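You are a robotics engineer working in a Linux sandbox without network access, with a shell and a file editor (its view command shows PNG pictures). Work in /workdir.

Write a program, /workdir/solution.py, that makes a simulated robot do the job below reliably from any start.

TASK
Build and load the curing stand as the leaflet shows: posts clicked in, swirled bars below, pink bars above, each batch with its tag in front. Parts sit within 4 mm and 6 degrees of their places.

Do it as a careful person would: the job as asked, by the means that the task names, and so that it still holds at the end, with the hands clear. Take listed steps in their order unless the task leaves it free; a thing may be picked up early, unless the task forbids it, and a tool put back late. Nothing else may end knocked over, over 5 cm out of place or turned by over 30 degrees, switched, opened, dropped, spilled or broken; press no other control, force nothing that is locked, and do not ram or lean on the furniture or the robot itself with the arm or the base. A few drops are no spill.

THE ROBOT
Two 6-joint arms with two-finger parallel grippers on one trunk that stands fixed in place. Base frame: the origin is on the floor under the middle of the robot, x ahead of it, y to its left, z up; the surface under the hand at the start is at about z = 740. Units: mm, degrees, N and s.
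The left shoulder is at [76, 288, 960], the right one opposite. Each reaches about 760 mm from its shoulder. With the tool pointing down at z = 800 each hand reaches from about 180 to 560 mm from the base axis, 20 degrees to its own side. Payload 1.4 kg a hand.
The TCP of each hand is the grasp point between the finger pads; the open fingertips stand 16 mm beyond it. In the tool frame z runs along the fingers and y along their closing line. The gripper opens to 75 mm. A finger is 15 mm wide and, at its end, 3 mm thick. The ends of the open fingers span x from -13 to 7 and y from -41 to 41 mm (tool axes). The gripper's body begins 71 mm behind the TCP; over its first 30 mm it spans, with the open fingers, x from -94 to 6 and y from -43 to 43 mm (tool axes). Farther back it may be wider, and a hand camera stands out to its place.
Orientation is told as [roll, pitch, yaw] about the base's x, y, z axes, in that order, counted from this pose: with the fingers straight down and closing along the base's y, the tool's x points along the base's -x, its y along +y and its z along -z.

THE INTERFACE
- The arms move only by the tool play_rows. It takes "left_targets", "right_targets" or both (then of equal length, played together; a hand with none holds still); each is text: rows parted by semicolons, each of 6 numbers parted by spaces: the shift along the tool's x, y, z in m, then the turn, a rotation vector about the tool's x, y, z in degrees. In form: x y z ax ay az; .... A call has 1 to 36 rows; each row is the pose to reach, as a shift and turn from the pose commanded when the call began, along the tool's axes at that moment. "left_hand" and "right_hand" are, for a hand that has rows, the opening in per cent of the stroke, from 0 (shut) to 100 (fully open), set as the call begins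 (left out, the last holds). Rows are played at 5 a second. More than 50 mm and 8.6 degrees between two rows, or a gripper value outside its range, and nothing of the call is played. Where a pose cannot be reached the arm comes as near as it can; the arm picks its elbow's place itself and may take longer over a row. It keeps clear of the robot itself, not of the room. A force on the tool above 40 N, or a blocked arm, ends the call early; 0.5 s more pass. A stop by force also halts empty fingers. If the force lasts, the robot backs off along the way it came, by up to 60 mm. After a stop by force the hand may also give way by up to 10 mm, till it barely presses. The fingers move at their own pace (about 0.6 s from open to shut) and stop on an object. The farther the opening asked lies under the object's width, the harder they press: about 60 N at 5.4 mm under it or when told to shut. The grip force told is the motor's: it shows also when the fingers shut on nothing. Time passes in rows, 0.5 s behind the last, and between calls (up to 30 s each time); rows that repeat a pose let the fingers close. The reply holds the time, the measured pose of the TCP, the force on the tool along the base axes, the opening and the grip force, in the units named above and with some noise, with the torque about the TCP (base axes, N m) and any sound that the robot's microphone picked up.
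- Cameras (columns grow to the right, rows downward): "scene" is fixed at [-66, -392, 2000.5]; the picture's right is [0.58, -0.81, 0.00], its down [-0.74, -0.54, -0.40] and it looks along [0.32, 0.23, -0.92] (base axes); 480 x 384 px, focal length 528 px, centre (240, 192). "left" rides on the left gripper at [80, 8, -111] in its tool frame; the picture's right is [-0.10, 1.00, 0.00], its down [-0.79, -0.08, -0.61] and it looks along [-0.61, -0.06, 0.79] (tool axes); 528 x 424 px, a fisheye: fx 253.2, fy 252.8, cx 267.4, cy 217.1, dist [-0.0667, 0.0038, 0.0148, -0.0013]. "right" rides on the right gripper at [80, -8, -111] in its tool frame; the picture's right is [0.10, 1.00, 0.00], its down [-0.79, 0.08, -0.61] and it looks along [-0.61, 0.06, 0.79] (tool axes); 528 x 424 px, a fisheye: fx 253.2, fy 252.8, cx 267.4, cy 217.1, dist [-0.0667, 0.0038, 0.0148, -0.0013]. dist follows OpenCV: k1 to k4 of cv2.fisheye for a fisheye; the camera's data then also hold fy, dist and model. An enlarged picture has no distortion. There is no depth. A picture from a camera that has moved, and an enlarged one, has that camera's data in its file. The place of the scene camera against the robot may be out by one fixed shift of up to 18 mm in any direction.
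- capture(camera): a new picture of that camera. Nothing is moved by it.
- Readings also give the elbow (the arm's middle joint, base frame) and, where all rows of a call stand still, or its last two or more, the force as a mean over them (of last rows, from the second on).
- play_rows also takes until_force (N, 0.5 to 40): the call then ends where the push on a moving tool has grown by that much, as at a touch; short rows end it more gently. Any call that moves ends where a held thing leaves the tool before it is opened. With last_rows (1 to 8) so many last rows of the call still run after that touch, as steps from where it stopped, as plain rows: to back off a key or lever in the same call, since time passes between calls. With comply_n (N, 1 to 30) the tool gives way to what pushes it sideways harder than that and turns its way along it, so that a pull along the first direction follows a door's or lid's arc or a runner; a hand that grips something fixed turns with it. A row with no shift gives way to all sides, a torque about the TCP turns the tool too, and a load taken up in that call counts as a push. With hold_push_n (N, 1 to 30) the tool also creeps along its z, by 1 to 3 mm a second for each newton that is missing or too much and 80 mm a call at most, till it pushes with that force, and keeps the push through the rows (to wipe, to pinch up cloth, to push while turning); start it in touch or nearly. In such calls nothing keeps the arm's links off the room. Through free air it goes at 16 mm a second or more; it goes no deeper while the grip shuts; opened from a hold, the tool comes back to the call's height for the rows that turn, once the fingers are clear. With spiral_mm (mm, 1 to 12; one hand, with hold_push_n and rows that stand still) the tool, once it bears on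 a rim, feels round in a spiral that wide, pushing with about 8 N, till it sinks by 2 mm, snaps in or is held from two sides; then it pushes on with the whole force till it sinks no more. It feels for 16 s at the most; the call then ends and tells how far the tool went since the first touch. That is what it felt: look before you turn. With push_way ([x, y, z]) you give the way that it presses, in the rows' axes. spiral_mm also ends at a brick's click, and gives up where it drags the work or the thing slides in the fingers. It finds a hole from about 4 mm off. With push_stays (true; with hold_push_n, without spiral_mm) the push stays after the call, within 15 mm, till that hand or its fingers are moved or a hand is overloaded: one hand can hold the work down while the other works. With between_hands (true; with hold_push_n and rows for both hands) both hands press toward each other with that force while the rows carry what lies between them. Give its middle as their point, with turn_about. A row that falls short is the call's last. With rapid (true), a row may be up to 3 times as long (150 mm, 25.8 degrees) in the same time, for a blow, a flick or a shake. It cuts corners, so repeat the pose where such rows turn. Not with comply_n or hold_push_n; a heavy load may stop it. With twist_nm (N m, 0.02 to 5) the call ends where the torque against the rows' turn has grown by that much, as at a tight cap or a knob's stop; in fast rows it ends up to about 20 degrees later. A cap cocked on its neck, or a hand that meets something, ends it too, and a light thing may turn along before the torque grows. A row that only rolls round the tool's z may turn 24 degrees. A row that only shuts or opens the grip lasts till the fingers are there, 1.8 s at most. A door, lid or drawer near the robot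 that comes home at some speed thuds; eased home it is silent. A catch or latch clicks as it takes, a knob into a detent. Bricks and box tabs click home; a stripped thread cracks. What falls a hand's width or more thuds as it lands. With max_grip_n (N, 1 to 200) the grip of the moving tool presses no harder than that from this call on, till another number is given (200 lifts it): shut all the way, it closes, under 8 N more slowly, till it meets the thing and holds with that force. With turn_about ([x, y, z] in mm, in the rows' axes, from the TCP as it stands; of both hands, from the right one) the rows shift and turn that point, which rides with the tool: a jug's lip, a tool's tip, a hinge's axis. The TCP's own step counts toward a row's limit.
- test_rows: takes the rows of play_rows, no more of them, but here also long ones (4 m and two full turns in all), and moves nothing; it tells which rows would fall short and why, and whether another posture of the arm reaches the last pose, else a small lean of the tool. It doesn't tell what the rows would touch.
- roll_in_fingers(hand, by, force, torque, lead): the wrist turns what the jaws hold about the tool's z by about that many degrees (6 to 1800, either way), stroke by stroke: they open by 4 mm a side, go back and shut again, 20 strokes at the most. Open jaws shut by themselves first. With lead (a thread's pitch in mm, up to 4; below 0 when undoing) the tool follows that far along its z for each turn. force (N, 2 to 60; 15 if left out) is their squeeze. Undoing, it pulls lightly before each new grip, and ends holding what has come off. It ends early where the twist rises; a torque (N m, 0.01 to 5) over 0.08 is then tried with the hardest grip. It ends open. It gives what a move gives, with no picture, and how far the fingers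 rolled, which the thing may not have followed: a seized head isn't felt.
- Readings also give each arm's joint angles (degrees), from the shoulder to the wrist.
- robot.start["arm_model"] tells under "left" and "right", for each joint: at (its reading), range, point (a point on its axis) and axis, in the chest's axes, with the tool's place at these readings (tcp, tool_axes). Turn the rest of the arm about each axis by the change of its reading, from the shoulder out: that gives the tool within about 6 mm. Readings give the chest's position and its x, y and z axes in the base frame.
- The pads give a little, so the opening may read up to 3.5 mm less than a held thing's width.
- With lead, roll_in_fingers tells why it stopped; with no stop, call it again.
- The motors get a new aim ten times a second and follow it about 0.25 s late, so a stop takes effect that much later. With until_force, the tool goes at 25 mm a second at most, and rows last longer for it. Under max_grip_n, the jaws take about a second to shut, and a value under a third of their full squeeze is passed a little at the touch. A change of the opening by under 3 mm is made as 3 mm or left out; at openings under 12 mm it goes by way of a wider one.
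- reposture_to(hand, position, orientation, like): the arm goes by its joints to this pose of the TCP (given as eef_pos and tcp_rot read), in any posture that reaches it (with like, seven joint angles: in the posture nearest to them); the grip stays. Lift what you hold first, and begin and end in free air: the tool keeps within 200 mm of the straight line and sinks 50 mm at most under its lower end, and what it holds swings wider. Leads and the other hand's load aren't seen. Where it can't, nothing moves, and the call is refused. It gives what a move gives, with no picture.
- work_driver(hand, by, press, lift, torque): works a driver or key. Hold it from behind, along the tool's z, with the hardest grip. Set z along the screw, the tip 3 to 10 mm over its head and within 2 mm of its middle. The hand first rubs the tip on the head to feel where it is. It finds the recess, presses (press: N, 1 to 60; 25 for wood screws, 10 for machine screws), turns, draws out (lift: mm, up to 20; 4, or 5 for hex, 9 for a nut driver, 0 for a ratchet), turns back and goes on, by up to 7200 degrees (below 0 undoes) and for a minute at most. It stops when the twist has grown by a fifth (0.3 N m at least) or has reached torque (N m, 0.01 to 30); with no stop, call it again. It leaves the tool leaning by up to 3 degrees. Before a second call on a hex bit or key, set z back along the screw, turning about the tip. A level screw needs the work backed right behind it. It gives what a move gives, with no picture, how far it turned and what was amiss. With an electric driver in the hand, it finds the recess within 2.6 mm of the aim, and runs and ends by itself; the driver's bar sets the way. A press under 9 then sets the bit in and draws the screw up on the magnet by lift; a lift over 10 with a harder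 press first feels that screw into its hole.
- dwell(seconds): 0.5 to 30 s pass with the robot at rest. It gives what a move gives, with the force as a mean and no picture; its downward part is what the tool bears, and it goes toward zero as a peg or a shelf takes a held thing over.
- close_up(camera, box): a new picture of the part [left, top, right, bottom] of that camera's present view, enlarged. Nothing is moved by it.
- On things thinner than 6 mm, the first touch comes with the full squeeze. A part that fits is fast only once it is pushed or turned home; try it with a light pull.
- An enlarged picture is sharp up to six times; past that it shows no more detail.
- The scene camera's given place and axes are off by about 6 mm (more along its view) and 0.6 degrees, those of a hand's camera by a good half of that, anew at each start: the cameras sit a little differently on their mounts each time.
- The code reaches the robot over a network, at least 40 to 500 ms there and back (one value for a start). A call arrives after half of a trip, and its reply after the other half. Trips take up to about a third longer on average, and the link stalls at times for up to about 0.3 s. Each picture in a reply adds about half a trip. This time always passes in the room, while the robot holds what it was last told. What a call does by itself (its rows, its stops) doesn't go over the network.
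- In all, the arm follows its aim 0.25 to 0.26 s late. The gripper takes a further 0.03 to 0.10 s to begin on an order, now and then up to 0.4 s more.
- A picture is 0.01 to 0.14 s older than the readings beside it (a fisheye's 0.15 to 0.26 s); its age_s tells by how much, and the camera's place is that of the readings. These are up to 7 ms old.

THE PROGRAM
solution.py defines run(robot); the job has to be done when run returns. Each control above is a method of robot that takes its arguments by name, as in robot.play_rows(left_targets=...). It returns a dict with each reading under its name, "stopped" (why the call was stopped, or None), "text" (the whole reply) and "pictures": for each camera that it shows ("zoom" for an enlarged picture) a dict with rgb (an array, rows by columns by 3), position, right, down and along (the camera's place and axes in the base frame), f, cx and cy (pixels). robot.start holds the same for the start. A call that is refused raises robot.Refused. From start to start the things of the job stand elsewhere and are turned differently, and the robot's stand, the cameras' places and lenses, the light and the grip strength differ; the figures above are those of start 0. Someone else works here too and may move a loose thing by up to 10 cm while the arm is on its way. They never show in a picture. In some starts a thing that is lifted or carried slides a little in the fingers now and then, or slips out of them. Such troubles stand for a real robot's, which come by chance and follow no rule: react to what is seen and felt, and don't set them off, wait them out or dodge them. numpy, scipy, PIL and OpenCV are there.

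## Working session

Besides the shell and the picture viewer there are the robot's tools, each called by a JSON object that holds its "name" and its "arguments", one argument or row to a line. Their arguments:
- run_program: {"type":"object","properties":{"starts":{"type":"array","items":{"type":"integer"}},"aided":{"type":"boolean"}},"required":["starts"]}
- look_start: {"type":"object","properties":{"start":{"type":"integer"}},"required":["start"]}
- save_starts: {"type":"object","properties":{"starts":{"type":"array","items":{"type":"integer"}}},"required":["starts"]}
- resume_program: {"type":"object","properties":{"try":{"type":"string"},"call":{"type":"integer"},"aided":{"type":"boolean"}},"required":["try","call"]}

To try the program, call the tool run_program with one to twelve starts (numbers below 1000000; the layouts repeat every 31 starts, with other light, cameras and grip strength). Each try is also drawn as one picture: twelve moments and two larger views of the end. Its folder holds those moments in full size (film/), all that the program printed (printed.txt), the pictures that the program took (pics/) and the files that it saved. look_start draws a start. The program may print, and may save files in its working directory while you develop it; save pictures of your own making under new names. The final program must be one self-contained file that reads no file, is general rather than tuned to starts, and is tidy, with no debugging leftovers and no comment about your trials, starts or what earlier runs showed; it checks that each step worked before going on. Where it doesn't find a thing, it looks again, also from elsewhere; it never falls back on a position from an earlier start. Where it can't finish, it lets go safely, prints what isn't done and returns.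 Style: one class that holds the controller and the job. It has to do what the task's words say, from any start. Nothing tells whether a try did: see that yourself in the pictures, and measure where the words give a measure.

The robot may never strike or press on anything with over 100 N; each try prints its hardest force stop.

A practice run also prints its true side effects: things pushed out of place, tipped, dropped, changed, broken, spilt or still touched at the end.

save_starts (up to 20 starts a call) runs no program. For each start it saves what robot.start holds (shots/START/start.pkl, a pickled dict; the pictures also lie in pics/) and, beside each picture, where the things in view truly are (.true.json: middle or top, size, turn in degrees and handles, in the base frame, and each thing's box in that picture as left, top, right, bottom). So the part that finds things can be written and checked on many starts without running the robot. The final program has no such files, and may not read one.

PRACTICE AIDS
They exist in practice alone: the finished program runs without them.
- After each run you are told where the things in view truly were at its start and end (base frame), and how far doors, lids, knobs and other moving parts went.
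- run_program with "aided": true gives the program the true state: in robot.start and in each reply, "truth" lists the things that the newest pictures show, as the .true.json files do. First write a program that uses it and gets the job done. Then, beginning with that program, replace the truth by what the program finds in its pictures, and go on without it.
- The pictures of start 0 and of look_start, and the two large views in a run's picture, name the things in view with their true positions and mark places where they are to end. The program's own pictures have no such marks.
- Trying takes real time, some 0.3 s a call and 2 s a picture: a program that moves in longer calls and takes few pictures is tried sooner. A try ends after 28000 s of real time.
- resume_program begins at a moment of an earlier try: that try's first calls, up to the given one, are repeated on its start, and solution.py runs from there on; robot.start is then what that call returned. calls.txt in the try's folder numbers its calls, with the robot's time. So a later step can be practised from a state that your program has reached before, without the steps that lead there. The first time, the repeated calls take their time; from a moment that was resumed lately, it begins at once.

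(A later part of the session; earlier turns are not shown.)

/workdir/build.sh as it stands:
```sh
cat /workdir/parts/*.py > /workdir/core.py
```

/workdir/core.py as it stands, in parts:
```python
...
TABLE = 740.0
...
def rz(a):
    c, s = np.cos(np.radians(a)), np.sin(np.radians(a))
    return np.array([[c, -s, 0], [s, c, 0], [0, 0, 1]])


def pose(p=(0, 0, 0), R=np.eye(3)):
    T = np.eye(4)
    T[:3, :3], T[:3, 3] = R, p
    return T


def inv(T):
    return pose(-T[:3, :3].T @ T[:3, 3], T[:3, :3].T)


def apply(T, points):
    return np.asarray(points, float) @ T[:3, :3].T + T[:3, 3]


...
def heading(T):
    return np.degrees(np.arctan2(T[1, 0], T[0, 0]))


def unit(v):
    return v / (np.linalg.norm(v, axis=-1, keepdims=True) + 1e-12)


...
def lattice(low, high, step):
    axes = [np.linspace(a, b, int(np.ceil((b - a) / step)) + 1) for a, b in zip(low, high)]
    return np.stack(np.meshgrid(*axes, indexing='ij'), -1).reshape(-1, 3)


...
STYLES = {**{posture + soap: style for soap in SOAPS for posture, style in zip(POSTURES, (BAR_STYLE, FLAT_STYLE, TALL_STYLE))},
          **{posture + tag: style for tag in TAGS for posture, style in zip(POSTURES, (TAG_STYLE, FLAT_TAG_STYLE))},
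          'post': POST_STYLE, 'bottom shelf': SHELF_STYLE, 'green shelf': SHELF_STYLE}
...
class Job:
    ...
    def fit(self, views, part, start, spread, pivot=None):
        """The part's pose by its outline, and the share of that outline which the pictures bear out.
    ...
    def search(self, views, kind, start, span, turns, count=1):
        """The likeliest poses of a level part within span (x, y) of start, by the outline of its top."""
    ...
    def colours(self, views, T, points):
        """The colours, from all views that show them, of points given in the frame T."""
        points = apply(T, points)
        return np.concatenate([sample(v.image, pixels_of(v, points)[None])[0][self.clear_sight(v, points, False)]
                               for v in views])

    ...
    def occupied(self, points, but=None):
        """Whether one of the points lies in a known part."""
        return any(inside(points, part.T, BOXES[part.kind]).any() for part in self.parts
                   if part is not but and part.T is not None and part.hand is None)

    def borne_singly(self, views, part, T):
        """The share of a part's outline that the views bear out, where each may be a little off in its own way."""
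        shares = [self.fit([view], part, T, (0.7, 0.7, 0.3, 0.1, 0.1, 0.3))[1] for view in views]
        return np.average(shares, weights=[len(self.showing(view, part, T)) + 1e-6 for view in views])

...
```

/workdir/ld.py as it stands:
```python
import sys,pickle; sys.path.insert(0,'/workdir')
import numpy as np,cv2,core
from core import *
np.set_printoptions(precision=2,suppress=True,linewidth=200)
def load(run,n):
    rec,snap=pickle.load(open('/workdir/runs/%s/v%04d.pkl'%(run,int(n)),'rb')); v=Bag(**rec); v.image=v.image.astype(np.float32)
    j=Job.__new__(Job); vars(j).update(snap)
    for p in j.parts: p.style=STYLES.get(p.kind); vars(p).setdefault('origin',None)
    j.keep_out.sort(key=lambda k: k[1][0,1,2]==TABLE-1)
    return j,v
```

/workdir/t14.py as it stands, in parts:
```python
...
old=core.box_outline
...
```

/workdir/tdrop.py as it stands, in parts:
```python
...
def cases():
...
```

```bash
cd /workdir; cat > tcol.py <<'EOF'
import sys,time; sys.path.insert(0,'/workdir')
from tdrop import *
import core
from multiprocessing import Pool
cv2.setNumThreads(1)
def stats(c):
    if len(c)<20: return '-'
    r,g,b=np.log(np.percentile(c,75,axis=0).clip(1)); l=c.mean(1)
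    return '(rg %.2f bg %.2f L %d dark %.2f n%d)'%(r-g,b-g,np.percentile(l,75),(l<0.75*np.percentile(l,75)).mean(),len(c))
def one(c):
    run,kind,ckn,ns,p=c
    j=load(run,ns[-1])[0]; vs=[load(run,n)[1] for n in ns][:3]; j.note=lambda *w: None
    ck=pickle.load(open('/workdir/runs/%s/ck%04d_dropped.pkl'%(run,ckn),'rb'))
    tag=[q for q in j.parts if q.kind==kind][0]; old=[q for q in ck['parts'] if q.kind==kind][0]
    last=old.T; tag.T=None; out='%s %s drop %s\n'%(run[9:],kind,p.round())
    for wanted,z,spread in (('flat '+kind,TABLE,(2.5,2.5,.01,.01,1,2.5)),('flat '+kind,TABLE+18,(4,4,5,10,10,4)),(kind,TABLE,(2.5,2.5,.01,.01,1,2.5)),(kind,TABLE+18,(2.5,2.5,4,6,4,2.5))):
        start=pose((*last[:2,3],z+STYLES[wanted].foot),rz(heading(last))); res=[]
        for T in j.search(vs,wanted,start,(150,150),np.arange(-90,90,6),100):
            part=Bag(kind=wanted,stripes=None,hand=None)
            if j.occupied(T[None,:3,3]): continue
            T,s=j.fit(vs,part,T,spread)
            if s>0.55: res.append((j.borne_singly(vs,part,T),T))
        res.sort(key=lambda r:-r[0]); shown=[]
        for s,T in res:
            if s<0.66 or len(shown)>2 or any(np.linalg.norm(T[:3,3]-q)<6 for q in shown): continue
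            shown.append(T[:3,3]); o=[]
            for v in vs:
                eye=apply(inv(T),(v.tool@v.mount)[:3,3])
                if 'flat' in wanted: face=lattice((-12,-20,1.5),(12,20,1.5),3)
                else: face=lattice((1.5*np.sign(eye[0]),-20,-12),(1.5*np.sign(eye[0]),20,12),3)
                o.append('%.2f'%abs(unit(eye)[2 if 'flat' in wanted else 0])+stats(j.colours([v],T,face)))
            out+='   %s z%d %.2f %s tilt %.0f %s\n'%(wanted[:4],z,s,T[:3,3].round(),np.degrees(np.arccos(T[2,2])),' '.join(o))
    print(out,end='',flush=True)
if __name__=='__main__':
    Pool(2).map(one,list(cases()),1)
EOF
sh build.sh; time OMP_NUM_THREADS=1 python3 tcol.py 2>&1 | cut -c1-190
```

```text
0 rose tag drop [ 538. -250.  832.]
   flat z758 0.68 [ 615. -267.  773.] tilt 49 0.83(rg 0.45 bg -0.08 L 95 dark 0.25 n135) 1.00(rg 0.42 bg -0.05 L 89 dark 0.16 n135) 0.45(rg 0.43 bg -0.09 L 102 dark 0.42 n135)
   rose z740 1.00 [ 532. -403.  758.] tilt 0 0.43(rg 0.31 bg -0.02 L 167 dark 0.47 n135) 0.41(rg 0.39 bg -0.05 L 71 dark 0.04 n135) 0.22(rg 0.34 bg -0.03 L 159 dark 0.00 n135)
   rose z758 0.99 [ 535. -241.  777.] tilt 1 0.44(rg 0.43 bg 0.07 L 82 dark 0.07 n135) 0.46(rg 0.42 bg 0.08 L 63 dark 0.06 n135) 0.18(rg 0.42 bg 0.03 L 91 dark 0.00 n135)
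   rose z758 0.71 [ 624. -232.  767.] tilt 15 0.81(rg 0.46 bg -0.07 L 96 dark 0.07 n135) 0.76(rg 0.42 bg -0.07 L 89 dark 0.02 n135) 0.61(rg 0.44 bg -0.09 L 105 dark 0.01 n135)
   rose z758 0.70 [ 450. -237.  776.] tilt 6 0.01(rg 0.04 bg -0.13 L 201 dark 0.37 n135) 0.07(rg 0.03 bg -0.07 L 100 dark 0.56 n135) 0.18(rg 0.22 bg -0.30 L 87 dark 0.35 n135)
0 swirl tag drop [546.  14. 841.]
   flat z740 0.96 [555. -22. 742.] tilt 0 0.77(rg 0.05 bg -0.11 L 159 dark 0.31 n135) 0.66(rg 0.06 bg -0.12 L 192 dark 0.21 n135) 0.55(rg 0.05 bg -0.14 L 138 dark 0.44 n135)
   flat z740 0.77 [566.  20. 742.] tilt 0 0.80(rg 0.04 bg -0.12 L 159 dark 0.61 n135) 0.71(rg 0.27 bg -0.13 L 90 dark 0.17 n135) 0.51(rg 0.04 bg -0.13 L 177 dark 0.30 n135)
   flat z758 1.00 [549.  -3. 760.] tilt 2 0.76(rg 0.04 bg -0.12 L 166 dark 0.16 n135) 0.64(rg 0.06 bg -0.11 L 192 dark 0.18 n135) 0.51(rg 0.04 bg -0.12 L 171 dark 0.19 n135)
   flat z758 0.86 [545.  28. 756.] tilt 2 0.80(rg 0.07 bg -0.13 L 126 dark 0.70 n135) 0.68(rg 0.08 bg -0.12 L 137 dark 0.70 n135) 0.52(rg 0.05 bg -0.12 L 154 dark 0.64 n135)
   flat z758 0.79 [456.  22. 756.] tilt 7 0.86(rg 0.21 bg -0.33 L 115 dark 0.28 n135) 0.60(rg 0.22 bg -0.30 L 120 dark 0.13 n135) 0.68(rg 0.15 bg -0.27 L 70 dark 0.54 n135)
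   swir z740 0.81 [471.   3. 758.] tilt 0 0.30(rg 0.20 bg -0.30 L 112 dark 0.33 n135) 0.05(rg 0.19 bg -0.26 L 135 dark 0.00 n133) 0.61(rg 0.13 bg -0.18 L 50 dark 0.45 n135)
   swir z740 0.79 [471.  -7. 758.] tilt 0 0.28(rg 0.19 bg -0.29 L 112 dark 0.36 n135) 0.08(rg 0.18 bg -0.25 L 132 dark 0.00 n122) 0.65(rg 0.10 bg -0.20 L 65 dark 0.61 n135)
   swir z740 0.75 [443.  40. 758.] tilt 2 0.25(rg 0.21 bg -0.34 L 101 dark 0.59 n135) 0.65(rg 0.24 bg -0.34 L 116 dark 0.53 n135) 0.62(rg 0.11 bg -0.20 L 140 dark 0.48 n135)
   swir z758 1.00 [ 459. -115.  777.] tilt 3 0.15(rg 0.06 bg -0.11 L 174 dark 0.57 n135) 0.13- 0.70(rg 0.05 bg -0.16 L 145 dark 0.44 n135)
   swir z758 0.94 [ 455. -134.  779.] tilt 5 0.20(rg 0.08 bg -0.15 L 168 dark 0.41 n135) 0.05- 0.69(rg 0.13 bg -0.23 L 120 dark 0.39 n135)
   swir z758 0.76 [409.  10. 776.] tilt 10 0.28(rg 0.21 bg -0.38 L 50 dark 0.24 n135) 0.63(rg 0.20 bg -0.44 L 60 dark 0.36 n135) 0.69(rg 0.17 bg -0.25 L 119 dark 0.29 n135)
1 swirl tag drop [573. 170. 845.]
   flat z758 0.99 [507. 195. 759.] tilt 0 0.91(rg 0.05 bg -0.12 L 164 dark 0.19 n135) 0.75(rg 0.04 bg -0.11 L 191 dark 0.16 n135) 0.65(rg 0.10 bg -0.27 L 161 dark 0.53 n135)
   flat z758 0.74 [569.  44. 758.] tilt 3 0.73(rg 0.34 bg -0.26 L 80 dark 0.26 n135) 0.56(rg 0.38 bg -0.46 L 56 dark 0.47 n91) 0.75(rg 0.38 bg -0.38 L 54 dark 0.04 n135)
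   flat z758 0.74 [505. 189. 756.] tilt 16 0.91(rg 0.06 bg -0.12 L 165 dark 0.14 n135) 0.58(rg 0.04 bg -0.12 L 191 dark 0.06 n135) 0.84(rg 0.11 bg -0.22 L 91 dark 0.52 n135)
   swir z740 0.76 [446. 181. 758.] tilt 0 0.17(rg 0.25 bg -0.36 L 88 dark 0.00 n135) 0.67(rg 0.23 bg -0.33 L 104 dark 0.33 n135) 0.66(rg 0.15 bg -0.26 L 79 dark 0.50 n135)
   swir z740 0.70 [454. 208. 758.] tilt 0 0.06(rg 0.21 bg -0.31 L 111 dark 0.17 n126) 0.62(rg 0.22 bg -0.35 L 125 dark 0.44 n135) 0.70(rg 0.12 bg -0.24 L 159 dark 0.46 n135)
   swir z740 0.68 [508. 172. 758.] tilt 0 0.43(rg 0.07 bg -0.13 L 169 dark 0.32 n135) 0.34(rg 0.05 bg -0.12 L 183 dark 0.41 n135) 0.16(rg 0.12 bg -0.26 L 142 dark 0.65 n135)
   swir z758 0.87 [415. 145. 777.] tilt 1 0.02(rg 0.20 bg -0.34 L 120 dark 0.00 n135) 0.22(rg 0.05 bg -0.14 L 167 dark 0.70 n135) 0.11(rg 0.18 bg -0.33 L 88 dark 0.44 n135)
   swir z758 0.81 [592.  46. 771.] tilt 20 0.17(rg 0.42 bg -0.60 L 48 dark 0.00 n135) 0.25(rg 0.29 bg -0.26 L 60 dark 0.01 n135) 0.71(rg 0.02 bg -0.06 L 131 dark 0.12 n135)
   swir z758 0.81 [454. 178. 775.] tilt 12 0.01(rg 0.19 bg -0.31 L 46 dark 0.04 n135) 0.55(rg 0.21 bg -0.38 L 50 dark 0.27 n135) 0.80(rg 0.15 bg -0.35 L 109 dark 0.59 n135)
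1 rose tag drop [ 373. -329.  813.]
   rose z740 1.00 [ 374. -325.  758.] tilt 1 0.02(rg 0.23 bg 0.07 L 113 dark 0.01 n135) 0.40(rg 0.48 bg 0.08 L 53 dark 0.01 n135) 0.44(rg 0.35 bg 0.13 L 88 dark 0.02 n135)
   rose z758 0.96 [ 355. -200.  771.] tilt 2 0.22(rg 0.40 bg -0.00 L 80 dark 0.01 n135) 0.16(rg 0.35 bg 0.01 L 84 dark 0.06 n135) 0.11(rg 0.27 bg -0.02 L 92 dark 0.00 n135)
   rose z758 0.90 [ 327. -248.  772.] tilt 4 0.00(rg 0.28 bg -0.02 L 128 dark 0.00 n135) 0.05(rg 0.27 bg -0.01 L 159 dark 0.00 n135) 0.19(rg 0.32 bg -0.03 L 79 dark 0.00 n135)
2 rose tag drop [ 528. -178.  830.]
   flat z740 1.00 [ 485. -183.  742.] tilt 1 0.95(rg 0.35 bg 0.07 L 128 dark 0.26 n135) 0.80(rg 0.25 bg 0.01 L 142 dark 0.30 n135) 0.84(rg 0.37 bg 0.07 L 130 dark 0.27 n135)
   flat z740 0.79 [ 472. -183.  742.] tilt 0 0.97(rg 0.28 bg -0.05 L 135 dark 0.04 n135) 0.81(rg 0.02 bg -0.12 L 179 dark 0.32 n135) 0.84(rg 0.33 bg 0.02 L 134 dark 0.10 n135)
   flat z758 1.00 [ 485. -183.  743.] tilt 0 0.95(rg 0.34 bg 0.07 L 129 dark 0.26 n135) 0.79(rg 0.21 bg -0.02 L 144 dark 0.32 n135) 0.84(rg 0.36 bg 0.07 L 131 dark 0.24 n135)
   flat z758 0.78 [661. -54. 764.] tilt 48 0.87(rg 0.43 bg -0.09 L 95 dark 0.00 n123) 1.00(rg 0.42 bg -0.09 L 94 dark 0.00 n91) 0.66(rg 0.40 bg -0.12 L 96 dark 0.00 n135)
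   flat z758 0.72 [653. -36. 770.] tilt 47 1.00(rg 0.43 bg -0.08 L 95 dark 0.00 n53) 0.88(rg 0.38 bg -0.11 L 90 dark 0.26 n130) 0.93(rg 0.39 bg -0.13 L 93 dark 0.00 n135)
   rose z758 0.93 [ 490. -293.  762.] tilt 1 0.31(rg 0.38 bg -0.02 L 62 dark 0.00 n135) 0.33(rg 0.37 bg -0.03 L 66 dark 0.00 n135) 0.07(rg 0.21 bg -0.01 L 75 dark 0.00 n135)
   rose z758 0.69 [663. -74. 768.] tilt 9 0.78(rg 0.44 bg -0.07 L 97 dark 0.00 n135) 0.87(rg 0.43 bg -0.07 L 98 dark 0.00 n73) 0.57(rg 0.41 bg -0.11 L 99 dark 0.00 n135)
   rose z758 0.68 [661. -54. 768.] tilt 8 0.75(rg 0.43 bg -0.09 L 95 dark 0.00 n120) 0.87(rg 0.43 bg -0.09 L 94 dark 0.00 n82) 0.53(rg 0.41 bg -0.11 L 97 dark 0.00 n135)
2 swirl tag drop [519.  86. 845.]
   flat z740 1.00 [535. 189. 742.] tilt 0 0.89(rg 0.02 bg -0.08 L 160 dark 0.21 n135) 0.93(rg 0.04 bg -0.09 L 171 dark 0.21 n135) 0.55(rg 0.02 bg -0.10 L 160 dark 0.17 n135)
   flat z740 0.67 [648.  13. 742.] tilt 0 0.69(rg 0.11 bg -0.22 L 104 dark 0.11 n135) 0.64(rg 0.10 bg -0.22 L 113 dark 0.05 n65) 0.53(rg 0.16 bg -0.33 L 81 dark 0.48 n135)
   flat z758 1.00 [534. 189. 743.] tilt 3 0.87(rg 0.02 bg -0.08 L 161 dark 0.21 n135) 0.93(rg 0.04 bg -0.09 L 171 dark 0.24 n135) 0.51(rg 0.02 bg -0.10 L 162 dark 0.17 n135)
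   flat z758 0.90 [450.  13. 757.] tilt 4 0.85(rg 0.07 bg -0.15 L 184 dark 0.51 n135) 0.68(rg 0.20 bg -0.29 L 136 dark 0.06 n31) 0.78(rg 0.04 bg -0.14 L 127 dark 0.45 n135)
   flat z758 0.86 [632.  41. 764.] tilt 2 0.68(rg 0.07 bg -0.21 L 104 dark 0.06 n135) 0.63(rg 0.10 bg -0.24 L 110 dark 0.09 n56) 0.50(rg 0.10 bg -0.24 L 87 dark 0.13 n135)
   swir z740 0.83 [459. 101. 758.] tilt 0 0.20(rg 0.11 bg -0.12 L 132 dark 0.26 n135) 0.05(rg 0.20 bg -0.29 L 130 dark 0.00 n135) 0.47(rg 0.17 bg -0.38 L 88 dark 0.59 n135)
   swir z740 0.77 [463. 118. 758.] tilt 0 0.21(rg 0.20 bg -0.33 L 115 dark 0.03 n135) 0.06(rg 0.19 bg -0.29 L 141 dark 0.01 n135) 0.48(rg 0.26 bg -0.61 L 93 dark 0.48 n135)
   swir z740 0.73 [459.  60. 758.] tilt 0 0.18(rg 0.03 bg -0.10 L 170 dark 0.54 n135) 0.08(rg 0.21 bg -0.32 L 125 dark 0.00 n135) 0.54(rg 0.05 bg -0.14 L 111 dark 0.65 n135)
   swir z758 0.91 [457.  78. 772.] tilt 9 0.33(rg 0.03 bg -0.11 L 190 dark 0.42 n135) 0.05(rg 0.24 bg -0.37 L 88 dark 0.60 n135) 0.58(rg 0.08 bg -0.16 L 111 dark 0.53 n135)
   swir z758 0.85 [452. -26. 778.] tilt 8 0.03(rg 0.02 bg -0.06 L 143 dark 0.46 n135) 0.17- 0.49(rg 0.10 bg -0.25 L 116 dark 0.62 n135)
   swir z758 0.83 [457.  89. 773.] tilt 9 0.33(rg 0.02 bg -0.11 L 190 dark 0.43 n135) 0.04(rg 0.25 bg -0.38 L 85 dark 0.67 n135) 0.58(rg 0.16 bg -0.43 L 92 dark 0.62 n135)
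3 swirl tag drop [599. 104. 844.]
   flat z740 0.70 [623.  71. 742.] tilt 0 0.76(rg 0.05 bg -0.13 L 156 dark 0.27 n135) 0.56(rg 0.07 bg -0.12 L 144 dark 0.51 n135) 0.52(rg 0.31 bg -0.29 L 58 dark 0.24 n135)
   flat z740 0.68 [618.  49. 742.] tilt 0 0.75(rg 0.05 bg -0.14 L 148 dark 0.47 n135) 0.54(rg 0.07 bg -0.12 L 164 dark 0.18 n135) 0.54(rg 0.34 bg -0.33 L 51 dark 0.06 n135)
   flat z758 1.00 [607.  79. 761.] tilt 3 0.74(rg 0.05 bg -0.13 L 159 dark 0.31 n135) 0.52(rg 0.06 bg -0.12 L 173 dark 0.17 n135) 0.46(rg 0.03 bg -0.10 L 121 dark 0.29 n135)
   flat z758 0.94 [606.  67. 757.] tilt 8 0.83(rg 0.05 bg -0.14 L 148 dark 0.41 n135) 0.57(rg 0.07 bg -0.13 L 163 dark 0.30 n135) 0.61(rg 0.04 bg -0.10 L 111 dark 0.63 n135)
   flat z758 0.88 [590. 118. 759.] tilt 3 0.84(rg 0.31 bg -0.29 L 75 dark 0.30 n135) 0.64(rg 0.28 bg -0.19 L 94 dark 0.31 n135) 0.46(rg 0.29 bg -0.24 L 62 dark 0.20 n135)
   swir z740 0.96 [515.  22. 758.] tilt 0 0.25(rg 0.25 bg -0.14 L 90 dark 0.40 n135) 0.02(rg 0.19 bg -0.24 L 114 dark 0.00 n135) 0.62(rg 0.04 bg -0.13 L 128 dark 0.33 n135)
   swir z740 0.92 [510. -44. 758.] tilt 0 0.17(rg 0.05 bg -0.15 L 216 dark 0.42 n135) 0.07(rg 0.19 bg -0.25 L 62 dark 0.22 n134) 0.64(rg 0.03 bg -0.12 L 135 dark 0.29 n135)
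   swir z740 0.91 [514.  11. 758.] tilt 0 0.21(rg 0.18 bg -0.21 L 99 dark 0.21 n135) 0.07(rg 0.19 bg -0.24 L 111 dark 0.11 n135) 0.65(rg 0.03 bg -0.12 L 129 dark 0.43 n135)
   swir z758 0.94 [512. -21. 777.] tilt 8 0.12(rg 0.04 bg -0.15 L 217 dark 0.52 n135) 0.09(rg 0.20 bg -0.25 L 76 dark 0.46 n117) 0.59(rg 0.10 bg -0.18 L 108 dark 0.67 n135)
   swir z758 0.84 [512.  82. 772.] tilt 7 0.37(rg 0.05 bg -0.14 L 206 dark 0.61 n135) 0.05(rg 0.21 bg -0.28 L 84 dark 0.64 n135) 0.59(rg 0.05 bg -0.12 L 117 dark 0.64 n135)
   swir z758 0.82 [512.  74. 769.] tilt 5 0.36(rg 0.06 bg -0.14 L 207 dark 0.58 n135) 0.05(rg 0.21 bg -0.27 L 84 dark 0.65 n135) 0.60(rg 0.05 bg -0.12 L 116 dark 0.67 n135)
3 rose tag drop [ 587. -161.  864.]
   flat z740 0.86 [ 552. -163.  742.] tilt 0 0.86(rg 0.36 bg 0.05 L 121 dark 0.15 n135) 0.70(rg 0.10 bg -0.17 L 161 dark 0.53 n135) 0.74(rg 0.39 bg 0.09 L 124 dark 0.23 n135)
   flat z740 0.70 [ 545. -171.  742.] tilt 0 0.88(rg 0.29 bg -0.08 L 122 dark 0.19 n135) 0.69(rg 0.28 bg -0.01 L 113 dark 0.56 n135) 0.75(rg 0.34 bg -0.04 L 123 dark 0.16 n135)
   flat z758 0.92 [ 448. -117.  759.] tilt 5 0.90(rg 0.26 bg -0.21 L 141 dark 0.48 n135) 0.81(rg 0.07 bg -0.12 L 139 dark 0.59 n135) 0.66(rg 0.16 bg -0.21 L 147 dark 0.24 n135)
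   flat z758 0.87 [ 602. -173.  746.] tilt 9 0.84(rg 0.34 bg -0.28 L 74 dark 0.25 n135) 0.59(rg 0.29 bg -0.24 L 78 dark 0.26 n135) 0.82(rg 0.35 bg -0.28 L 73 dark 0.21 n135)
   flat z758 0.85 [ 674. -100.  769.] tilt 53 0.89(rg 0.43 bg -0.10 L 103 dark 0.04 n135) 0.99(rg 0.44 bg -0.07 L 86 dark 0.21 n135) 0.58(rg 0.44 bg -0.12 L 94 dark 0.00 n135)
   rose z740 0.93 [ 459. -304.  758.] tilt 1 0.18- 0.23(rg 0.28 bg -0.01 L 74 dark 0.36 n135) 0.22(rg 0.30 bg -0.04 L 167 dark 0.00 n135)
   rose z740 0.81 [ 528. -289.  758.] tilt 1 0.47(rg 0.41 bg -0.06 L 55 dark 0.06 n135) 0.54(rg 0.42 bg -0.04 L 53 dark 0.01 n135) 0.01(rg 0.31 bg -0.04 L 152 dark 0.01 n135)
   rose z740 0.79 [ 458. -295.  758.] tilt 1 0.19- 0.26(rg 0.28 bg -0.02 L 71 dark 0.44 n135) 0.24(rg 0.30 bg -0.04 L 166 dark 0.00 n135)
   rose z758 0.79 [ 528. -289.  760.] tilt 1 0.49(rg 0.41 bg -0.05 L 56 dark 0.07 n135) 0.55(rg 0.43 bg -0.04 L 54 dark 0.04 n135) 0.02(rg 0.26 bg -0.02 L 87 dark 0.00 n135)
   rose z758 0.77 [ 431. -115.  776.] tilt 4 0.00(rg 0.18 bg -0.25 L 103 dark 0.19 n135) 0.08(rg 0.21 bg -0.33 L 81 dark 0.45 n135) 0.23(rg 0.14 bg -0.23 L 134 dark 0.21 n135)
   rose z758 0.72 [427. -27. 777.] tilt 3 0.02(rg 0.24 bg -0.41 L 90 dark 0.08 n135) 0.08- 0.16(rg 0.07 bg -0.16 L 115 dark 0.39 n135)
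4 rose tag drop [542. -49. 856.]
   rose z758 1.00 [541. -50. 777.] tilt 4 0.59(rg 0.42 bg 0.07 L 87 dark 0.07 n135) 0.81(rg 0.41 bg 0.08 L 92 dark 0.10 n135) 0.17(rg 0.41 bg 0.03 L 87 dark 0.00 n135)
   rose z758 0.96 [ 479. -193.  774.] tilt 3 0.36(rg 0.23 bg -0.03 L 182 dark 0.00 n135) 0.57(rg 0.44 bg -0.05 L 90 dark 0.00 n135) 0.16(rg 0.34 bg -0.05 L 86 dark 0.00 n135)
   rose z758 0.95 [ 480. -201.  777.] tilt 2 0.41(rg 0.24 bg -0.02 L 182 dark 0.00 n135) 0.60(rg 0.28 bg -0.04 L 125 dark 0.69 n135) 0.13(rg 0.34 bg -0.04 L 81 dark 0.00 n135)
4 swirl tag drop [488. 156. 876.]
   flat z740 0.73 [511. 155. 742.] tilt 0 0.89(rg 0.05 bg -0.11 L 140 dark 0.27 n135) 0.89(rg 0.06 bg -0.11 L 145 dark 0.10 n135) 0.73(rg 0.07 bg -0.13 L 131 dark 0.52 n50)
   flat z758 1.00 [474. 223. 757.] tilt 1 0.90(rg 0.06 bg -0.14 L 192 dark 0.53 n135) 0.97(rg 0.22 bg -0.33 L 115 dark 0.23 n135) 0.68(rg 0.12 bg -0.34 L 142 dark 0.63 n135)
   flat z758 0.91 [503. 159. 753.] tilt 19 0.98(rg 0.05 bg -0.12 L 142 dark 0.28 n135) 0.97(rg 0.06 bg -0.12 L 139 dark 0.07 n135) 0.83(rg 0.07 bg -0.14 L 139 dark 0.38 n32)
   flat z758 0.84 [274.  67. 761.] tilt 14 0.84(rg 0.09 bg -0.07 L 103 dark 0.31 n135) 0.64(rg 0.03 bg -0.06 L 92 dark 0.47 n135) 1.00(rg 0.19 bg -0.21 L 81 dark 0.20 n45)
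   swir z740 0.86 [354.  84. 758.] tilt 0 0.02(rg 0.28 bg -0.33 L 124 dark 0.00 n135) 0.14(rg 0.26 bg -0.31 L 128 dark 0.00 n68) 0.16(rg 0.31 bg -0.38 L 90 dark 0.13 n135)
   swir z740 0.82 [311.  67. 758.] tilt 0 0.20(rg 0.19 bg -0.27 L 149 dark 0.50 n135) 0.32(rg 0.21 bg -0.31 L 165 dark 0.52 n135) 0.02(rg 0.18 bg -0.30 L 137 dark 0.00 n135)
   swir z740 0.78 [358.  95. 758.] tilt 0 0.00(rg 0.28 bg -0.32 L 90 dark 0.00 n135) 0.13(rg 0.31 bg -0.36 L 111 dark 0.43 n100) 0.18(rg 0.30 bg -0.39 L 96 dark 0.00 n135)
   swir z758 0.88 [271. 190. 779.] tilt 4 0.08- 0.28(rg 0.19 bg -0.32 L 154 dark 0.00 n135) 0.55(rg 0.19 bg -0.14 L 77 dark 0.26 n123)
   swir z758 0.79 [312.  49. 781.] tilt 5 0.27(rg 0.19 bg -0.27 L 164 dark 0.02 n135) 0.37(rg 0.20 bg -0.29 L 167 dark 0.21 n117) 0.06(rg 0.09 bg -0.12 L 89 dark 0.00 n135)
   swir z758 0.78 [364.   4. 784.] tilt 4 0.05(rg 0.07 bg -0.06 L 124 dark 0.00 n135) 0.06- 0.25(rg 0.19 bg -0.32 L 114 dark 0.00 n135)
5 rose tag drop [351. 168. 908.]
   flat z740 1.00 [367. 122. 742.] tilt 0 0.86(rg 0.37 bg 0.09 L 165 dark 0.22 n135) 0.87(rg 0.39 bg 0.10 L 144 dark 0.29 n135) 0.83(rg 0.39 bg 0.10 L 140 dark 0.31 n135)
   flat z740 0.68 [368. 104. 742.] tilt 0 0.87(rg 0.30 bg -0.07 L 149 dark 0.18 n135) 0.90(rg 0.30 bg -0.05 L 126 dark 0.09 n135) 0.86(rg 0.29 bg -0.07 L 127 dark 0.19 n135)
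   flat z740 0.66 [369.  95. 742.] tilt 0 0.88(rg 0.27 bg -0.13 L 142 dark 0.18 n135) 0.91(rg 0.29 bg -0.07 L 126 dark 0.13 n135) 0.87(rg 0.26 bg -0.17 L 122 dark 0.19 n135)
   flat z758 1.00 [367. 121. 743.] tilt 1 0.85(rg 0.37 bg 0.09 L 164 dark 0.24 n135) 0.86(rg 0.38 bg 0.09 L 144 dark 0.26 n135) 0.82(rg 0.39 bg 0.11 L 140 dark 0.31 n135)
< truncated lines 98-112 >
...5)
   flat z758 1.00 [503.  34. 746.] tilt 3 0.76(rg 0.38 bg 0.07 L 147 dark 0.29 n135) 0.43(rg 0.32 bg -0.03 L 126 dark 0.49 n135) 0.77(rg 0.40 bg 0.08 L 106 dark 0.21 n135)
   flat z758 0.80 [500.  23. 760.] tilt 5 0.75(rg 0.38 bg 0.08 L 144 dark 0.36 n135) 0.46(rg 0.15 bg -0.27 L 80 dark 0.50 n135) 0.73(rg 0.40 bg 0.08 L 105 dark 0.27 n135)
   flat z758 0.76 [534. -51. 760.] tilt 10 0.77(rg 0.36 bg -0.30 L 74 dark 0.05 n135) 0.48(rg 0.11 bg -0.55 L 140 dark 0.70 n135) 0.80(rg 0.34 bg -0.34 L 61 dark 0.04 n135)
   rose z758 0.80 [482.   1. 774.] tilt 1 0.55(rg 0.13 bg -0.17 L 172 dark 0.28 n135) 0.85(rg 0.11 bg -0.34 L 146 dark 0.51 n135) 0.02(rg 0.24 bg -0.16 L 84 dark 0.00 n135)
   rose z758 0.76 [483.  14. 775.] tilt 3 0.54(rg 0.34 bg 0.04 L 154 dark 0.31 n135) 0.84(rg 0.10 bg -0.28 L 141 dark 0.57 n135) 0.03(rg 0.26 bg -0.18 L 85 dark 0.00 n135)
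   rose z758 0.76 [480. -23. 775.] tilt 3 0.52(rg 0.17 bg -0.18 L 172 dark 0.59 n135) 0.80(rg 0.15 bg -0.43 L 129 dark 0.70 n135) 0.01(rg 0.09 bg -0.12 L 96 dark 0.33 n135)
7 swirl tag drop [495.  15. 875.]
   flat z740 1.00 [502.  15. 741.] tilt 0 0.86(rg 0.05 bg -0.13 L 141 dark 0.33 n135) 0.86(rg 0.05 bg -0.12 L 149 dark 0.23 n135) 0.56(rg 0.07 bg -0.21 L 185 dark 0.65 n135)
   flat z740 0.98 [516.  14. 742.] tilt 0 0.83(rg 0.06 bg -0.13 L 137 dark 0.39 n135) 0.85(rg 0.06 bg -0.12 L 147 dark 0.36 n135) 0.55(rg 0.10 bg -0.22 L 176 dark 0.64 n135)
   flat z740 0.71 [575.  85. 742.] tilt 0 0.75(rg 0.26 bg -0.06 L 84 dark 0.01 n135) 0.86(rg 0.18 bg -0.02 L 94 dark 0.01 n135) 0.46(rg 0.31 bg -0.29 L 74 dark 0.25 n135)
   flat z758 1.00 [501.  15. 743.] tilt 4 0.86(rg 0.06 bg -0.13 L 140 dark 0.31 n135) 0.84(rg 0.05 bg -0.12 L 151 dark 0.29 n135) 0.61(rg 0.06 bg -0.19 L 186 dark 0.61 n135)
   flat z758 0.90 [ 371. -191.  758.] tilt 3 0.75(rg 0.17 bg -0.28 L 154 dark 0.50 n135) 0.61(rg 0.09 bg -0.18 L 142 dark 0.61 n135) 0.79(rg 0.15 bg -0.30 L 116 dark 0.56 n135)
   flat z758 0.86 [282.  32. 755.] tilt 9 0.91- 0.71(rg 0.22 bg -0.35 L 137 dark 0.45 n135) 0.80(rg 0.19 bg -0.36 L 134 dark 0.08 n39)
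   swir z740 0.82 [ 296. -128.  758.] tilt 0 0.19(rg 0.19 bg -0.30 L 163 dark 0.00 n135) 0.36- 0.30(rg 0.22 bg -0.36 L 119 dark 0.02 n119)
   swir z740 0.81 [296. -97. 758.] tilt 0 0.20(rg 0.21 bg -0.33 L 153 dark 0.00 n135) 0.38(rg 0.19 bg -0.27 L 158 dark 0.18 n61) 0.30(rg 0.24 bg -0.41 L 112 dark 0.00 n72)
   swir z740 0.79 [ 297. -168.  758.] tilt 0 0.18(rg 0.18 bg -0.27 L 173 dark 0.00 n135) 0.34- 0.28(rg 0.18 bg -0.34 L 141 dark 0.11 n135)
   swir z758 0.83 [ 567. -109.  777.] tilt 6 0.06(rg 0.40 bg -0.59 L 59 dark 0.00 n135) 0.30- 0.58(rg 0.03 bg -0.06 L 146 dark 0.58 n135)
   swir z758 0.82 [ 370. -112.  776.] tilt 7 0.01(rg 0.19 bg -0.31 L 119 dark 0.10 n135) 0.21(rg 0.04 bg -0.13 L 220 dark 0.58 n135) 0.52(rg 0.15 bg -0.25 L 84 dark 0.47 n135)
   swir z758 0.80 [ 520. -167.  767.] tilt 5 0.59(rg 0.33 bg -0.16 L 86 dark 0.02 n135) 0.34(rg 0.28 bg -0.15 L 97 dark 0.05 n135) 0.89(rg 0.13 bg -0.18 L 105 dark 0.33 n135)
11 rose tag drop [522. -98. 836.]
   flat z758 0.71 [632. -94. 775.] tilt 51 0.94(rg 0.40 bg -0.09 L 103 dark 0.17 n135) 0.96(rg 0.40 bg -0.18 L 97 dark 0.32 n135) 0.71(rg 0.41 bg -0.08 L 103 dark 0.00 n55)
   flat z758 0.67 [672. -82. 746.] tilt 38 0.95(rg 0.42 bg -0.08 L 103 dark 0.00 n135) 0.71(rg 0.03 bg -0.06 L 165 dark 0.57 n135) 0.97-
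   rose z758 0.93 [ 386. -231.  777.] tilt 3 0.06- 0.12(rg 0.23 bg -0.02 L 82 dark 0.00 n135) 0.34(rg 0.17 bg -0.02 L 176 dark 0.00 n135)
   rose z758 0.89 [ 474. -204.  776.] tilt 2 0.46(rg 0.26 bg -0.02 L 149 dark 0.00 n135) 0.46(rg 0.23 bg -0.04 L 147 dark 0.67 n135) 0.01(rg 0.35 bg -0.03 L 89 dark 0.00 n135)
   rose z758 0.89 [ 415. -224.  773.] tilt 7 0.11- 0.14(rg 0.30 bg -0.09 L 118 dark 0.68 n135) 0.29(rg 0.38 bg -0.05 L 61 dark 0.00 n135)
11 swirl tag drop [540. 168. 844.]
   flat z758 0.95 [530. 159. 750.] tilt 12 0.93(rg 0.19 bg -0.09 L 76 dark 0.21 n135) 0.75(rg 0.19 bg -0.14 L 101 dark 0.04 n135) 0.88(rg 0.19 bg -0.11 L 53 dark 0.33 n135)
   flat z758 0.84 [531. 180. 750.] tilt 18 0.93(rg 0.21 bg -0.19 L 66 dark 0.10 n135) 0.71(rg 0.25 bg -0.20 L 93 dark 0.13 n135) 0.92(rg 0.24 bg -0.09 L 55 dark 0.22 n135)
   flat z758 0.82 [398. 191. 757.] tilt 11 0.97(rg 0.17 bg -0.29 L 119 dark 0.32 n74) 0.75(rg 0.20 bg -0.32 L 140 dark 0.23 n135) 0.89(rg 0.04 bg -0.17 L 154 dark 0.59 n135)
   swir z740 0.81 [462. 169. 758.] tilt 0 0.15(rg -0.01 bg -0.10 L 199 dark 0.67 n135) 0.10(rg 0.21 bg -0.32 L 147 dark 0.00 n135) 0.28(rg 0.04 bg -0.12 L 150 dark 0.70 n135)
   swir z740 0.76 [462. 161. 758.] tilt 0 0.15(rg -0.03 bg -0.07 L 204 dark 0.50 n135) 0.10(rg 0.21 bg -0.32 L 146 dark 0.00 n135) 0.29(rg 0.12 bg -0.15 L 84 dark 0.57 n135)
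   swir z740 0.72 [465. 185. 758.] tilt 0 0.17(rg 0.19 bg -0.28 L 129 dark 0.00 n135) 0.07(rg 0.19 bg -0.29 L 162 dark 0.01 n135) 0.27(rg 0.03 bg -0.12 L 152 dark 0.32 n135)
   swir z758 0.86 [432. 176. 775.] tilt 10 0.01(rg 0.17 bg -0.27 L 52 dark 0.12 n135) 0.44(rg 0.23 bg -0.37 L 55 dark 0.32 n135) 0.69(rg 0.03 bg -0.13 L 158 dark 0.32 n135)
   swir z758 0.86 [461.  33. 777.] tilt 6 0.03(rg -0.02 bg -0.03 L 170 dark 0.51 n135) 0.15- 0.22(rg 0.17 bg -0.25 L 116 dark 0.28 n135)
   swir z758 0.85 [618.  22. 779.] tilt 5 0.67- 0.57(rg 0.11 bg -0.26 L 123 dark 0.19 n135) 0.63(rg 0.10 bg -0.23 L 94 dark 0.22 n135)
13 rose tag drop [545. -61. 851.]
   flat z758 0.90 [511. -72. 755.] tilt 40 0.94(rg 0.36 bg 0.08 L 119 dark 0.23 n135) 0.88(rg 0.09 bg -0.10 L 174 dark 0.42 n135) 0.58(rg 0.36 bg 0.08 L 134 dark 0.32 n135)
   flat z758 0.77 [541. -13. 755.] tilt 9 0.80(rg 0.32 bg -0.28 L 68 dark 0.07 n135) 0.77(rg 0.31 bg -0.26 L 79 dark 0.33 n135) 0.61(rg 0.33 bg -0.28 L 77 dark 0.16 n135)
   flat z758 0.70 [541.  15. 756.] tilt 4 0.75(rg 0.32 bg -0.31 L 66 dark 0.03 n135) 0.73(rg 0.30 bg -0.28 L 64 dark 0.18 n135) 0.60(rg 0.34 bg -0.34 L 70 dark 0.07 n135)
13 swirl tag drop [368.  77. 818.]
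   flat z758 0.88 [229. 152. 753.] tilt 11 0.93(rg 0.19 bg -0.30 L 136 dark 0.29 n45) 0.90(rg 0.20 bg -0.34 L 128 dark 0.58 n135) 0.77(rg 0.21 bg -0.38 L 107 dark 0.43 n135)
   flat z758 0.88 [243. -66. 757.] tilt 11 0.69(rg 0.21 bg -0.30 L 143 dark 0.45 n135) 0.54- 0.91(rg 0.20 bg -0.34 L 131 dark 0.44 n135)
   flat z758 0.88 [267. -35. 754.] tilt 21 0.79(rg 0.07 bg -0.12 L 115 dark 0.40 n135) 0.63- 0.91(rg 0.03 bg -0.10 L 107 dark 0.28 n135)
   swir z740 0.89 [322.  51. 758.] tilt 0 0.04(rg 0.18 bg -0.28 L 147 dark 0.00 n135) 0.16(rg 0.18 bg -0.28 L 159 dark 0.41 n135) 0.14(rg 0.17 bg -0.30 L 140 dark 0.00 n135)
   swir z740 0.89 [322.  60. 758.] tilt 0 0.04(rg 0.18 bg -0.28 L 145 dark 0.00 n135) 0.17(rg 0.18 bg -0.27 L 156 dark 0.42 n135) 0.14(rg 0.18 bg -0.30 L 139 dark 0.00 n135)
   swir z740 0.86 [363.  79. 758.] tilt 0 0.19(rg 0.30 bg -0.35 L 93 dark 0.14 n135) 0.03(rg 0.26 bg -0.29 L 108 dark 0.00 n135) 0.28(rg 0.30 bg -0.39 L 86 dark 0.25 n135)
   swir z758 0.93 [420. 216. 777.] tilt 5 0.36(rg 0.07 bg -0.15 L 184 dark 0.47 n135) 0.04(rg 0.20 bg -0.28 L 73 dark 0.00 n135) 0.65(rg 0.20 bg -0.34 L 130 dark 0.46 n135)
   swir z758 0.91 [280. -43. 787.] tilt 8 0.47(rg -0.42 bg -0.26 L 110 dark 0.00 n135) 0.61- 0.06(rg 0.18 bg -0.31 L 130 dark 0.13 n135)
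   swir z758 0.89 [255. 227. 772.] tilt 5 0.33- 0.01(rg 0.15 bg -0.25 L 145 dark 0.01 n135) 0.63(rg -0.38 bg -0.35 L 69 dark 0.00 n135)
16 rose tag drop [ 439. -225.  852.]
   rose z740 0.97 [ 437. -224.  758.] tilt 0 0.05(rg 0.33 bg 0.08 L 102 dark 0.03 n135) 0.39(rg 0.52 bg 0.06 L 43 dark 0.08 n135) 0.32(rg 0.36 bg 0.10 L 90 dark 0.00 n135)
   rose z758 0.97 [ 437. -224.  759.] tilt 0 0.04(rg 0.33 bg 0.08 L 100 dark 0.01 n135) 0.39(rg 0.51 bg 0.05 L 43 dark 0.08 n135) 0.33(rg 0.37 bg 0.11 L 90 dark 0.00 n135)
   rose z758 0.92 [ 286. -159.  772.] tilt 4 0.13(rg 0.34 bg -0.03 L 71 dark 0.00 n135) 0.20(rg 0.39 bg -0.04 L 68 dark 0.00 n135) 0.21(rg 0.33 bg -0.04 L 74 dark 0.00 n135)
   rose z758 0.76 [ 376. -161.  775.] tilt 4 0.21(rg 0.39 bg -0.03 L 68 dark 0.27 n135) 0.17(rg 0.33 bg -0.02 L 62 dark 0.00 n135) 0.07-
16 swirl tag drop [517. 156. 907.]
   flat z740 0.74 [603. 218. 742.] tilt 1 0.72(rg 0.04 bg -0.12 L 144 dark 0.00 n135) 0.86(rg 0.06 bg -0.13 L 161 dark 0.03 n135) 0.62-
   flat z758 0.96 [466. 223. 756.] tilt 1 0.89(rg 0.20 bg -0.33 L 111 dark 0.34 n135) 0.99(rg 0.23 bg -0.33 L 113 dark 0.24 n135) 0.70(rg 0.08 bg -0.23 L 91 dark 0.72 n135)
   flat z758 0.95 [298. 195. 753.] tilt 7 0.95- 0.81(rg 0.20 bg -0.32 L 157 dark 0.44 n135) 0.80(rg 0.19 bg -0.36 L 121 dark 0.49 n135)
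   flat z758 0.86 [535. 238. 741.] tilt 9 0.70(rg 0.31 bg -0.25 L 76 dark 0.33 n135) 0.88(rg 0.31 bg -0.26 L 89 dark 0.11 n135) 0.58(rg 0.32 bg -0.27 L 74 dark 0.38 n120)
   swir z740 0.93 [314.  66. 758.] tilt 6 0.00(rg 0.15 bg -0.23 L 163 dark 0.00 n135) 0.24(rg 0.19 bg -0.29 L 146 dark 0.67 n135) 0.03(rg 0.16 bg -0.28 L 140 dark 0.00 n135)
   swir z740 0.90 [367. -27. 758.] tilt 5 0.01(rg 0.16 bg -0.26 L 128 dark 0.00 n135) 0.25- 0.05(rg 0.05 bg -0.07 L 98 dark 0.00 n135)
   swir z740 0.85 [314.  54. 758.] tilt 6 0.00(rg 0.07 bg -0.06 L 96 dark 0.00 n135) 0.24(rg 0.20 bg -0.31 L 136 dark 0.67 n135) 0.02(rg 0.17 bg -0.28 L 132 dark 0.00 n130)
   swir z758 1.00 [515. 149. 776.] tilt 1 0.60(rg 0.06 bg -0.14 L 103 dark 0.19 n135) 0.28(rg 0.08 bg -0.16 L 124 dark 0.07 n135) 0.58-
   swir z758 0.94 [468. -20. 776.] tilt 4 0.35(rg 0.13 bg -0.41 L 168 dark 0.51 n89) 0.06(rg -0.01 bg -0.06 L 247 dark 0.39 n135) 0.45(rg 0.19 bg -0.29 L 128 dark 0.30 n135)
   swir z758 0.93 [365. -24. 771.] tilt 7 0.03(rg 0.16 bg -0.26 L 127 dark 0.00 n135) 0.27- 0.01(rg 0.09 bg -0.13 L 90 dark 0.00 n135)
24 rose tag drop [ 520. -142.  826.]
   flat z758 1.00 [ 480. -143.  760.] tilt 1 0.94(rg 0.33 bg 0.08 L 154 dark 0.16 n135) 0.78(rg 0.26 bg 0.06 L 157 dark 0.16 n135) 0.80(rg 0.34 bg 0.09 L 148 dark 0.21 n135)
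   flat z758 0.67 [ 610. -163.  773.] tilt 28 0.96(rg 0.41 bg -0.09 L 104 dark 0.20 n132) 0.84(rg 0.38 bg -0.09 L 106 dark 0.24 n135) 0.85(rg 0.41 bg -0.08 L 108 dark 0.03 n77)
   rose z758 0.80 [ 497. -136.  745.] tilt 3 0.32(rg 0.34 bg 0.09 L 155 dark 0.01 n135) 0.41(rg 0.31 bg 0.08 L 152 dark 0.31 n135) 0.08(rg 0.34 bg 0.09 L 149 dark 0.04 n135)
   rose z758 0.67 [ 622. -231.  768.] tilt 14 0.83(rg 0.43 bg -0.08 L 112 dark 0.00 n132) 0.77- 0.67(rg 0.42 bg -0.08 L 99 dark 0.24 n135)
24 swirl tag drop [520. 122. 844.]
   flat z740 0.69 [466. 133. 742.] tilt 0 0.96(rg 0.11 bg -0.11 L 145 dark 0.24 n135) 0.84(rg -0.01 bg -0.08 L 205 dark 0.47 n135) 0.81(rg 0.09 bg -0.22 L 156 dark 0.50 n135)
   flat z758 1.00 [483. 134. 760.] tilt 1 0.94(rg 0.03 bg -0.11 L 182 dark 0.22 n135) 0.82(rg 0.00 bg -0.07 L 217 dark 0.24 n135) 0.77(rg 0.02 bg -0.13 L 176 dark 0.28 n135)
   flat z758 0.98 [368.  86. 757.] tilt 3 0.92(rg 0.05 bg -0.13 L 195 dark 0.37 n135) 0.68(rg 0.22 bg -0.37 L 80 dark 0.44 n135) 0.94(rg 0.20 bg -0.33 L 101 dark 0.43 n131)
   flat z758 0.97 [374. 127. 755.] tilt 8 0.95(rg 0.19 bg -0.29 L 131 dark 0.27 n125) 0.70(rg 0.17 bg -0.31 L 137 dark 0.19 n135) 0.92(rg 0.04 bg -0.19 L 183 dark 0.53 n135)
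   swir z740 0.74 [390. 128. 758.] tilt 0 0.18(rg 0.17 bg -0.29 L 128 dark 0.00 n135) 0.56(rg 0.18 bg -0.30 L 131 dark 0.09 n135) 0.51(rg 0.07 bg -0.17 L 178 dark 0.53 n135)
   swir z740 0.72 [374. 127. 758.] tilt 0 0.18(rg 0.18 bg -0.29 L 128 dark 0.18 n126) 0.55(rg 0.17 bg -0.30 L 133 dark 0.13 n135) 0.51(rg 0.04 bg -0.20 L 182 dark 0.53 n135)
   swir z740 0.69 [459.  55. 758.] tilt 0 0.20(rg 0.16 bg -0.25 L 133 dark 0.32 n135) 0.04- 0.39(rg 0.08 bg -0.15 L 123 dark 0.49 n135)
   swir z758 0.98 [532. -14. 779.] tilt 6 0.28(rg 0.34 bg -0.47 L 67 dark 0.41 n135) 0.00(rg 0.37 bg -0.50 L 66 dark 0.07 n135) 0.62(rg -0.01 bg -0.03 L 103 dark 0.17 n135)
   swir z758 0.93 [390. 110. 774.] tilt 4 0.25(rg 0.21 bg -0.38 L 57 dark 0.18 n135) 0.61(rg 0.21 bg -0.42 L 63 dark 0.41 n135) 0.49(rg 0.09 bg -0.22 L 167 dark 0.58 n135)
   swir z758 0.85 [423. 114. 775.] tilt 7 0.12(rg 0.20 bg -0.33 L 59 dark 0.22 n135) 0.53(rg 0.19 bg -0.38 L 64 dark 0.38 n135) 0.59(rg 0.09 bg -0.18 L 156 dark 0.56 n135)
26 swirl tag drop [517.  74. 844.]
   flat z758 0.83 [388.  82. 756.] tilt 4 0.92(rg 0.18 bg -0.32 L 134 dark 0.24 n135) 0.74(rg 0.18 bg -0.32 L 139 dark 0.23 n135) 0.83(rg 0.16 bg -0.34 L 109 dark 0.16 n135)
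   flat z758 0.83 [517. -65. 760.] tilt 2 0.67(rg 0.30 bg -0.22 L 83 dark 0.35 n135) 0.62(rg 0.24 bg -0.13 L 100 dark 0.64 n135) 0.72(rg 0.35 bg -0.32 L 57 dark 0.17 n135)
   flat z758 0.80 [364. -71. 760.] tilt 13 0.77(rg 0.19 bg -0.31 L 139 dark 0.27 n135) 0.61(rg 0.05 bg -0.13 L 182 dark 0.31 n88) 1.00-
   swir z740 0.77 [476.  51. 758.] tilt 1 0.42(rg 0.20 bg -0.30 L 108 dark 0.43 n135) 0.01(rg 0.14 bg -0.22 L 147 dark 0.00 n135) 0.58(rg 0.10 bg -0.33 L 91 dark 0.67 n135)
   swir z740 0.76 [475.  73. 758.] tilt 1 0.41(rg 0.20 bg -0.29 L 115 dark 0.32 n135) 0.02(rg 0.13 bg -0.18 L 120 dark 0.01 n135) 0.58(rg 0.09 bg -0.22 L 135 dark 0.56 n135)
   swir z740 0.73 [376. -10. 758.] tilt 0 0.00(rg 0.18 bg -0.26 L 122 dark 0.00 n135) 0.29(rg 0.18 bg -0.27 L 166 dark 0.35 n135) 0.27(rg 0.21 bg -0.36 L 89 dark 0.51 n74)
   swir z758 0.89 [530. -57. 766.] tilt 5 0.41(rg 0.34 bg -0.35 L 68 dark 0.45 n135) 0.06(rg 0.37 bg -0.52 L 62 dark 0.00 n135) 0.73(rg 0.01 bg -0.06 L 107 dark 0.60 n135)
   swir z758 0.85 [376.  11. 777.] tilt 2 0.02(rg 0.21 bg -0.32 L 109 dark 0.00 n135) 0.30(rg 0.10 bg -0.27 L 195 dark 0.40 n135) 0.28(rg 0.22 bg -0.36 L 70 dark 0.39 n135)
   swir z758 0.85 [530. -67. 767.] tilt 8 0.47(rg 0.33 bg -0.31 L 71 dark 0.40 n135) 0.14(rg 0.36 bg -0.51 L 63 dark 0.00 n135) 0.74(rg 0.01 bg -0.06 L 107 dark 0.64 n135)
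26 rose tag drop [ 540. -195.  830.]
   flat z758 1.00 [ 519. -195.  761.] tilt 1 0.92(rg 0.34 bg 0.09 L 143 dark 0.15 n135) 0.75(rg 0.31 bg 0.07 L 159 dark 0.16 n135) 0.71(rg 0.34 bg 0.08 L 151 dark 0.24 n135)
   flat z758 0.83 [ 447. -115.  759.] tilt 1 0.91(rg 0.04 bg -0.07 L 87 dark 0.67 n135) 0.94(rg 0.21 bg -0.56 L 131 dark 0.33 n135) 0.62(rg 0.05 bg -0.17 L 172 dark 0.55 n135)
   flat z758 0.80 [ 519. -206.  765.] tilt 20 0.86(rg 0.34 bg 0.09 L 143 dark 0.26 n135) 0.47(rg 0.30 bg 0.07 L 160 dark 0.27 n135) 0.88(rg 0.34 bg 0.08 L 147 dark 0.33 n135)
   rose z740 1.00 [ 400. -293.  758.] tilt 1 0.02- 0.18(rg 0.43 bg -0.16 L 81 dark 0.04 n135) 0.32(rg 0.39 bg -0.06 L 51 dark 0.00 n135)
   rose z740 0.66 [ 626. -317.  758.] tilt 3 0.59(rg 0.01 bg -0.03 L 169 dark 0.00 n135) 0.45- 0.63(rg 0.02 bg -0.03 L 168 dark 0.00 n135)
   rose z758 1.00 [ 461. -302.  776.] tilt 1 0.17(rg 0.28 bg -0.02 L 158 dark 0.00 n135) 0.27(rg 0.21 bg -0.03 L 171 dark 0.43 n135) 0.08(rg 0.32 bg -0.03 L 82 dark 0.00 n135)
   rose z758 1.00 [ 522. -279.  776.] tilt 1 0.26(rg 0.29 bg -0.03 L 151 dark 0.07 n135) 0.01(rg 0.26 bg -0.03 L 150 dark 0.62 n135) 0.44(rg 0.33 bg -0.03 L 134 dark 0.00 n135)
   rose z758 1.00 [ 536. -306.  776.] tilt 1 0.24(rg 0.31 bg -0.02 L 151 dark 0.00 n135) 0.00(rg 0.27 bg -0.03 L 154 dark 0.05 n135) 0.46(rg 0.30 bg -0.03 L 139 dark 0.00 n135)
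real	3m31.436s
user	6m50.574s
sys	0m0.633s
```

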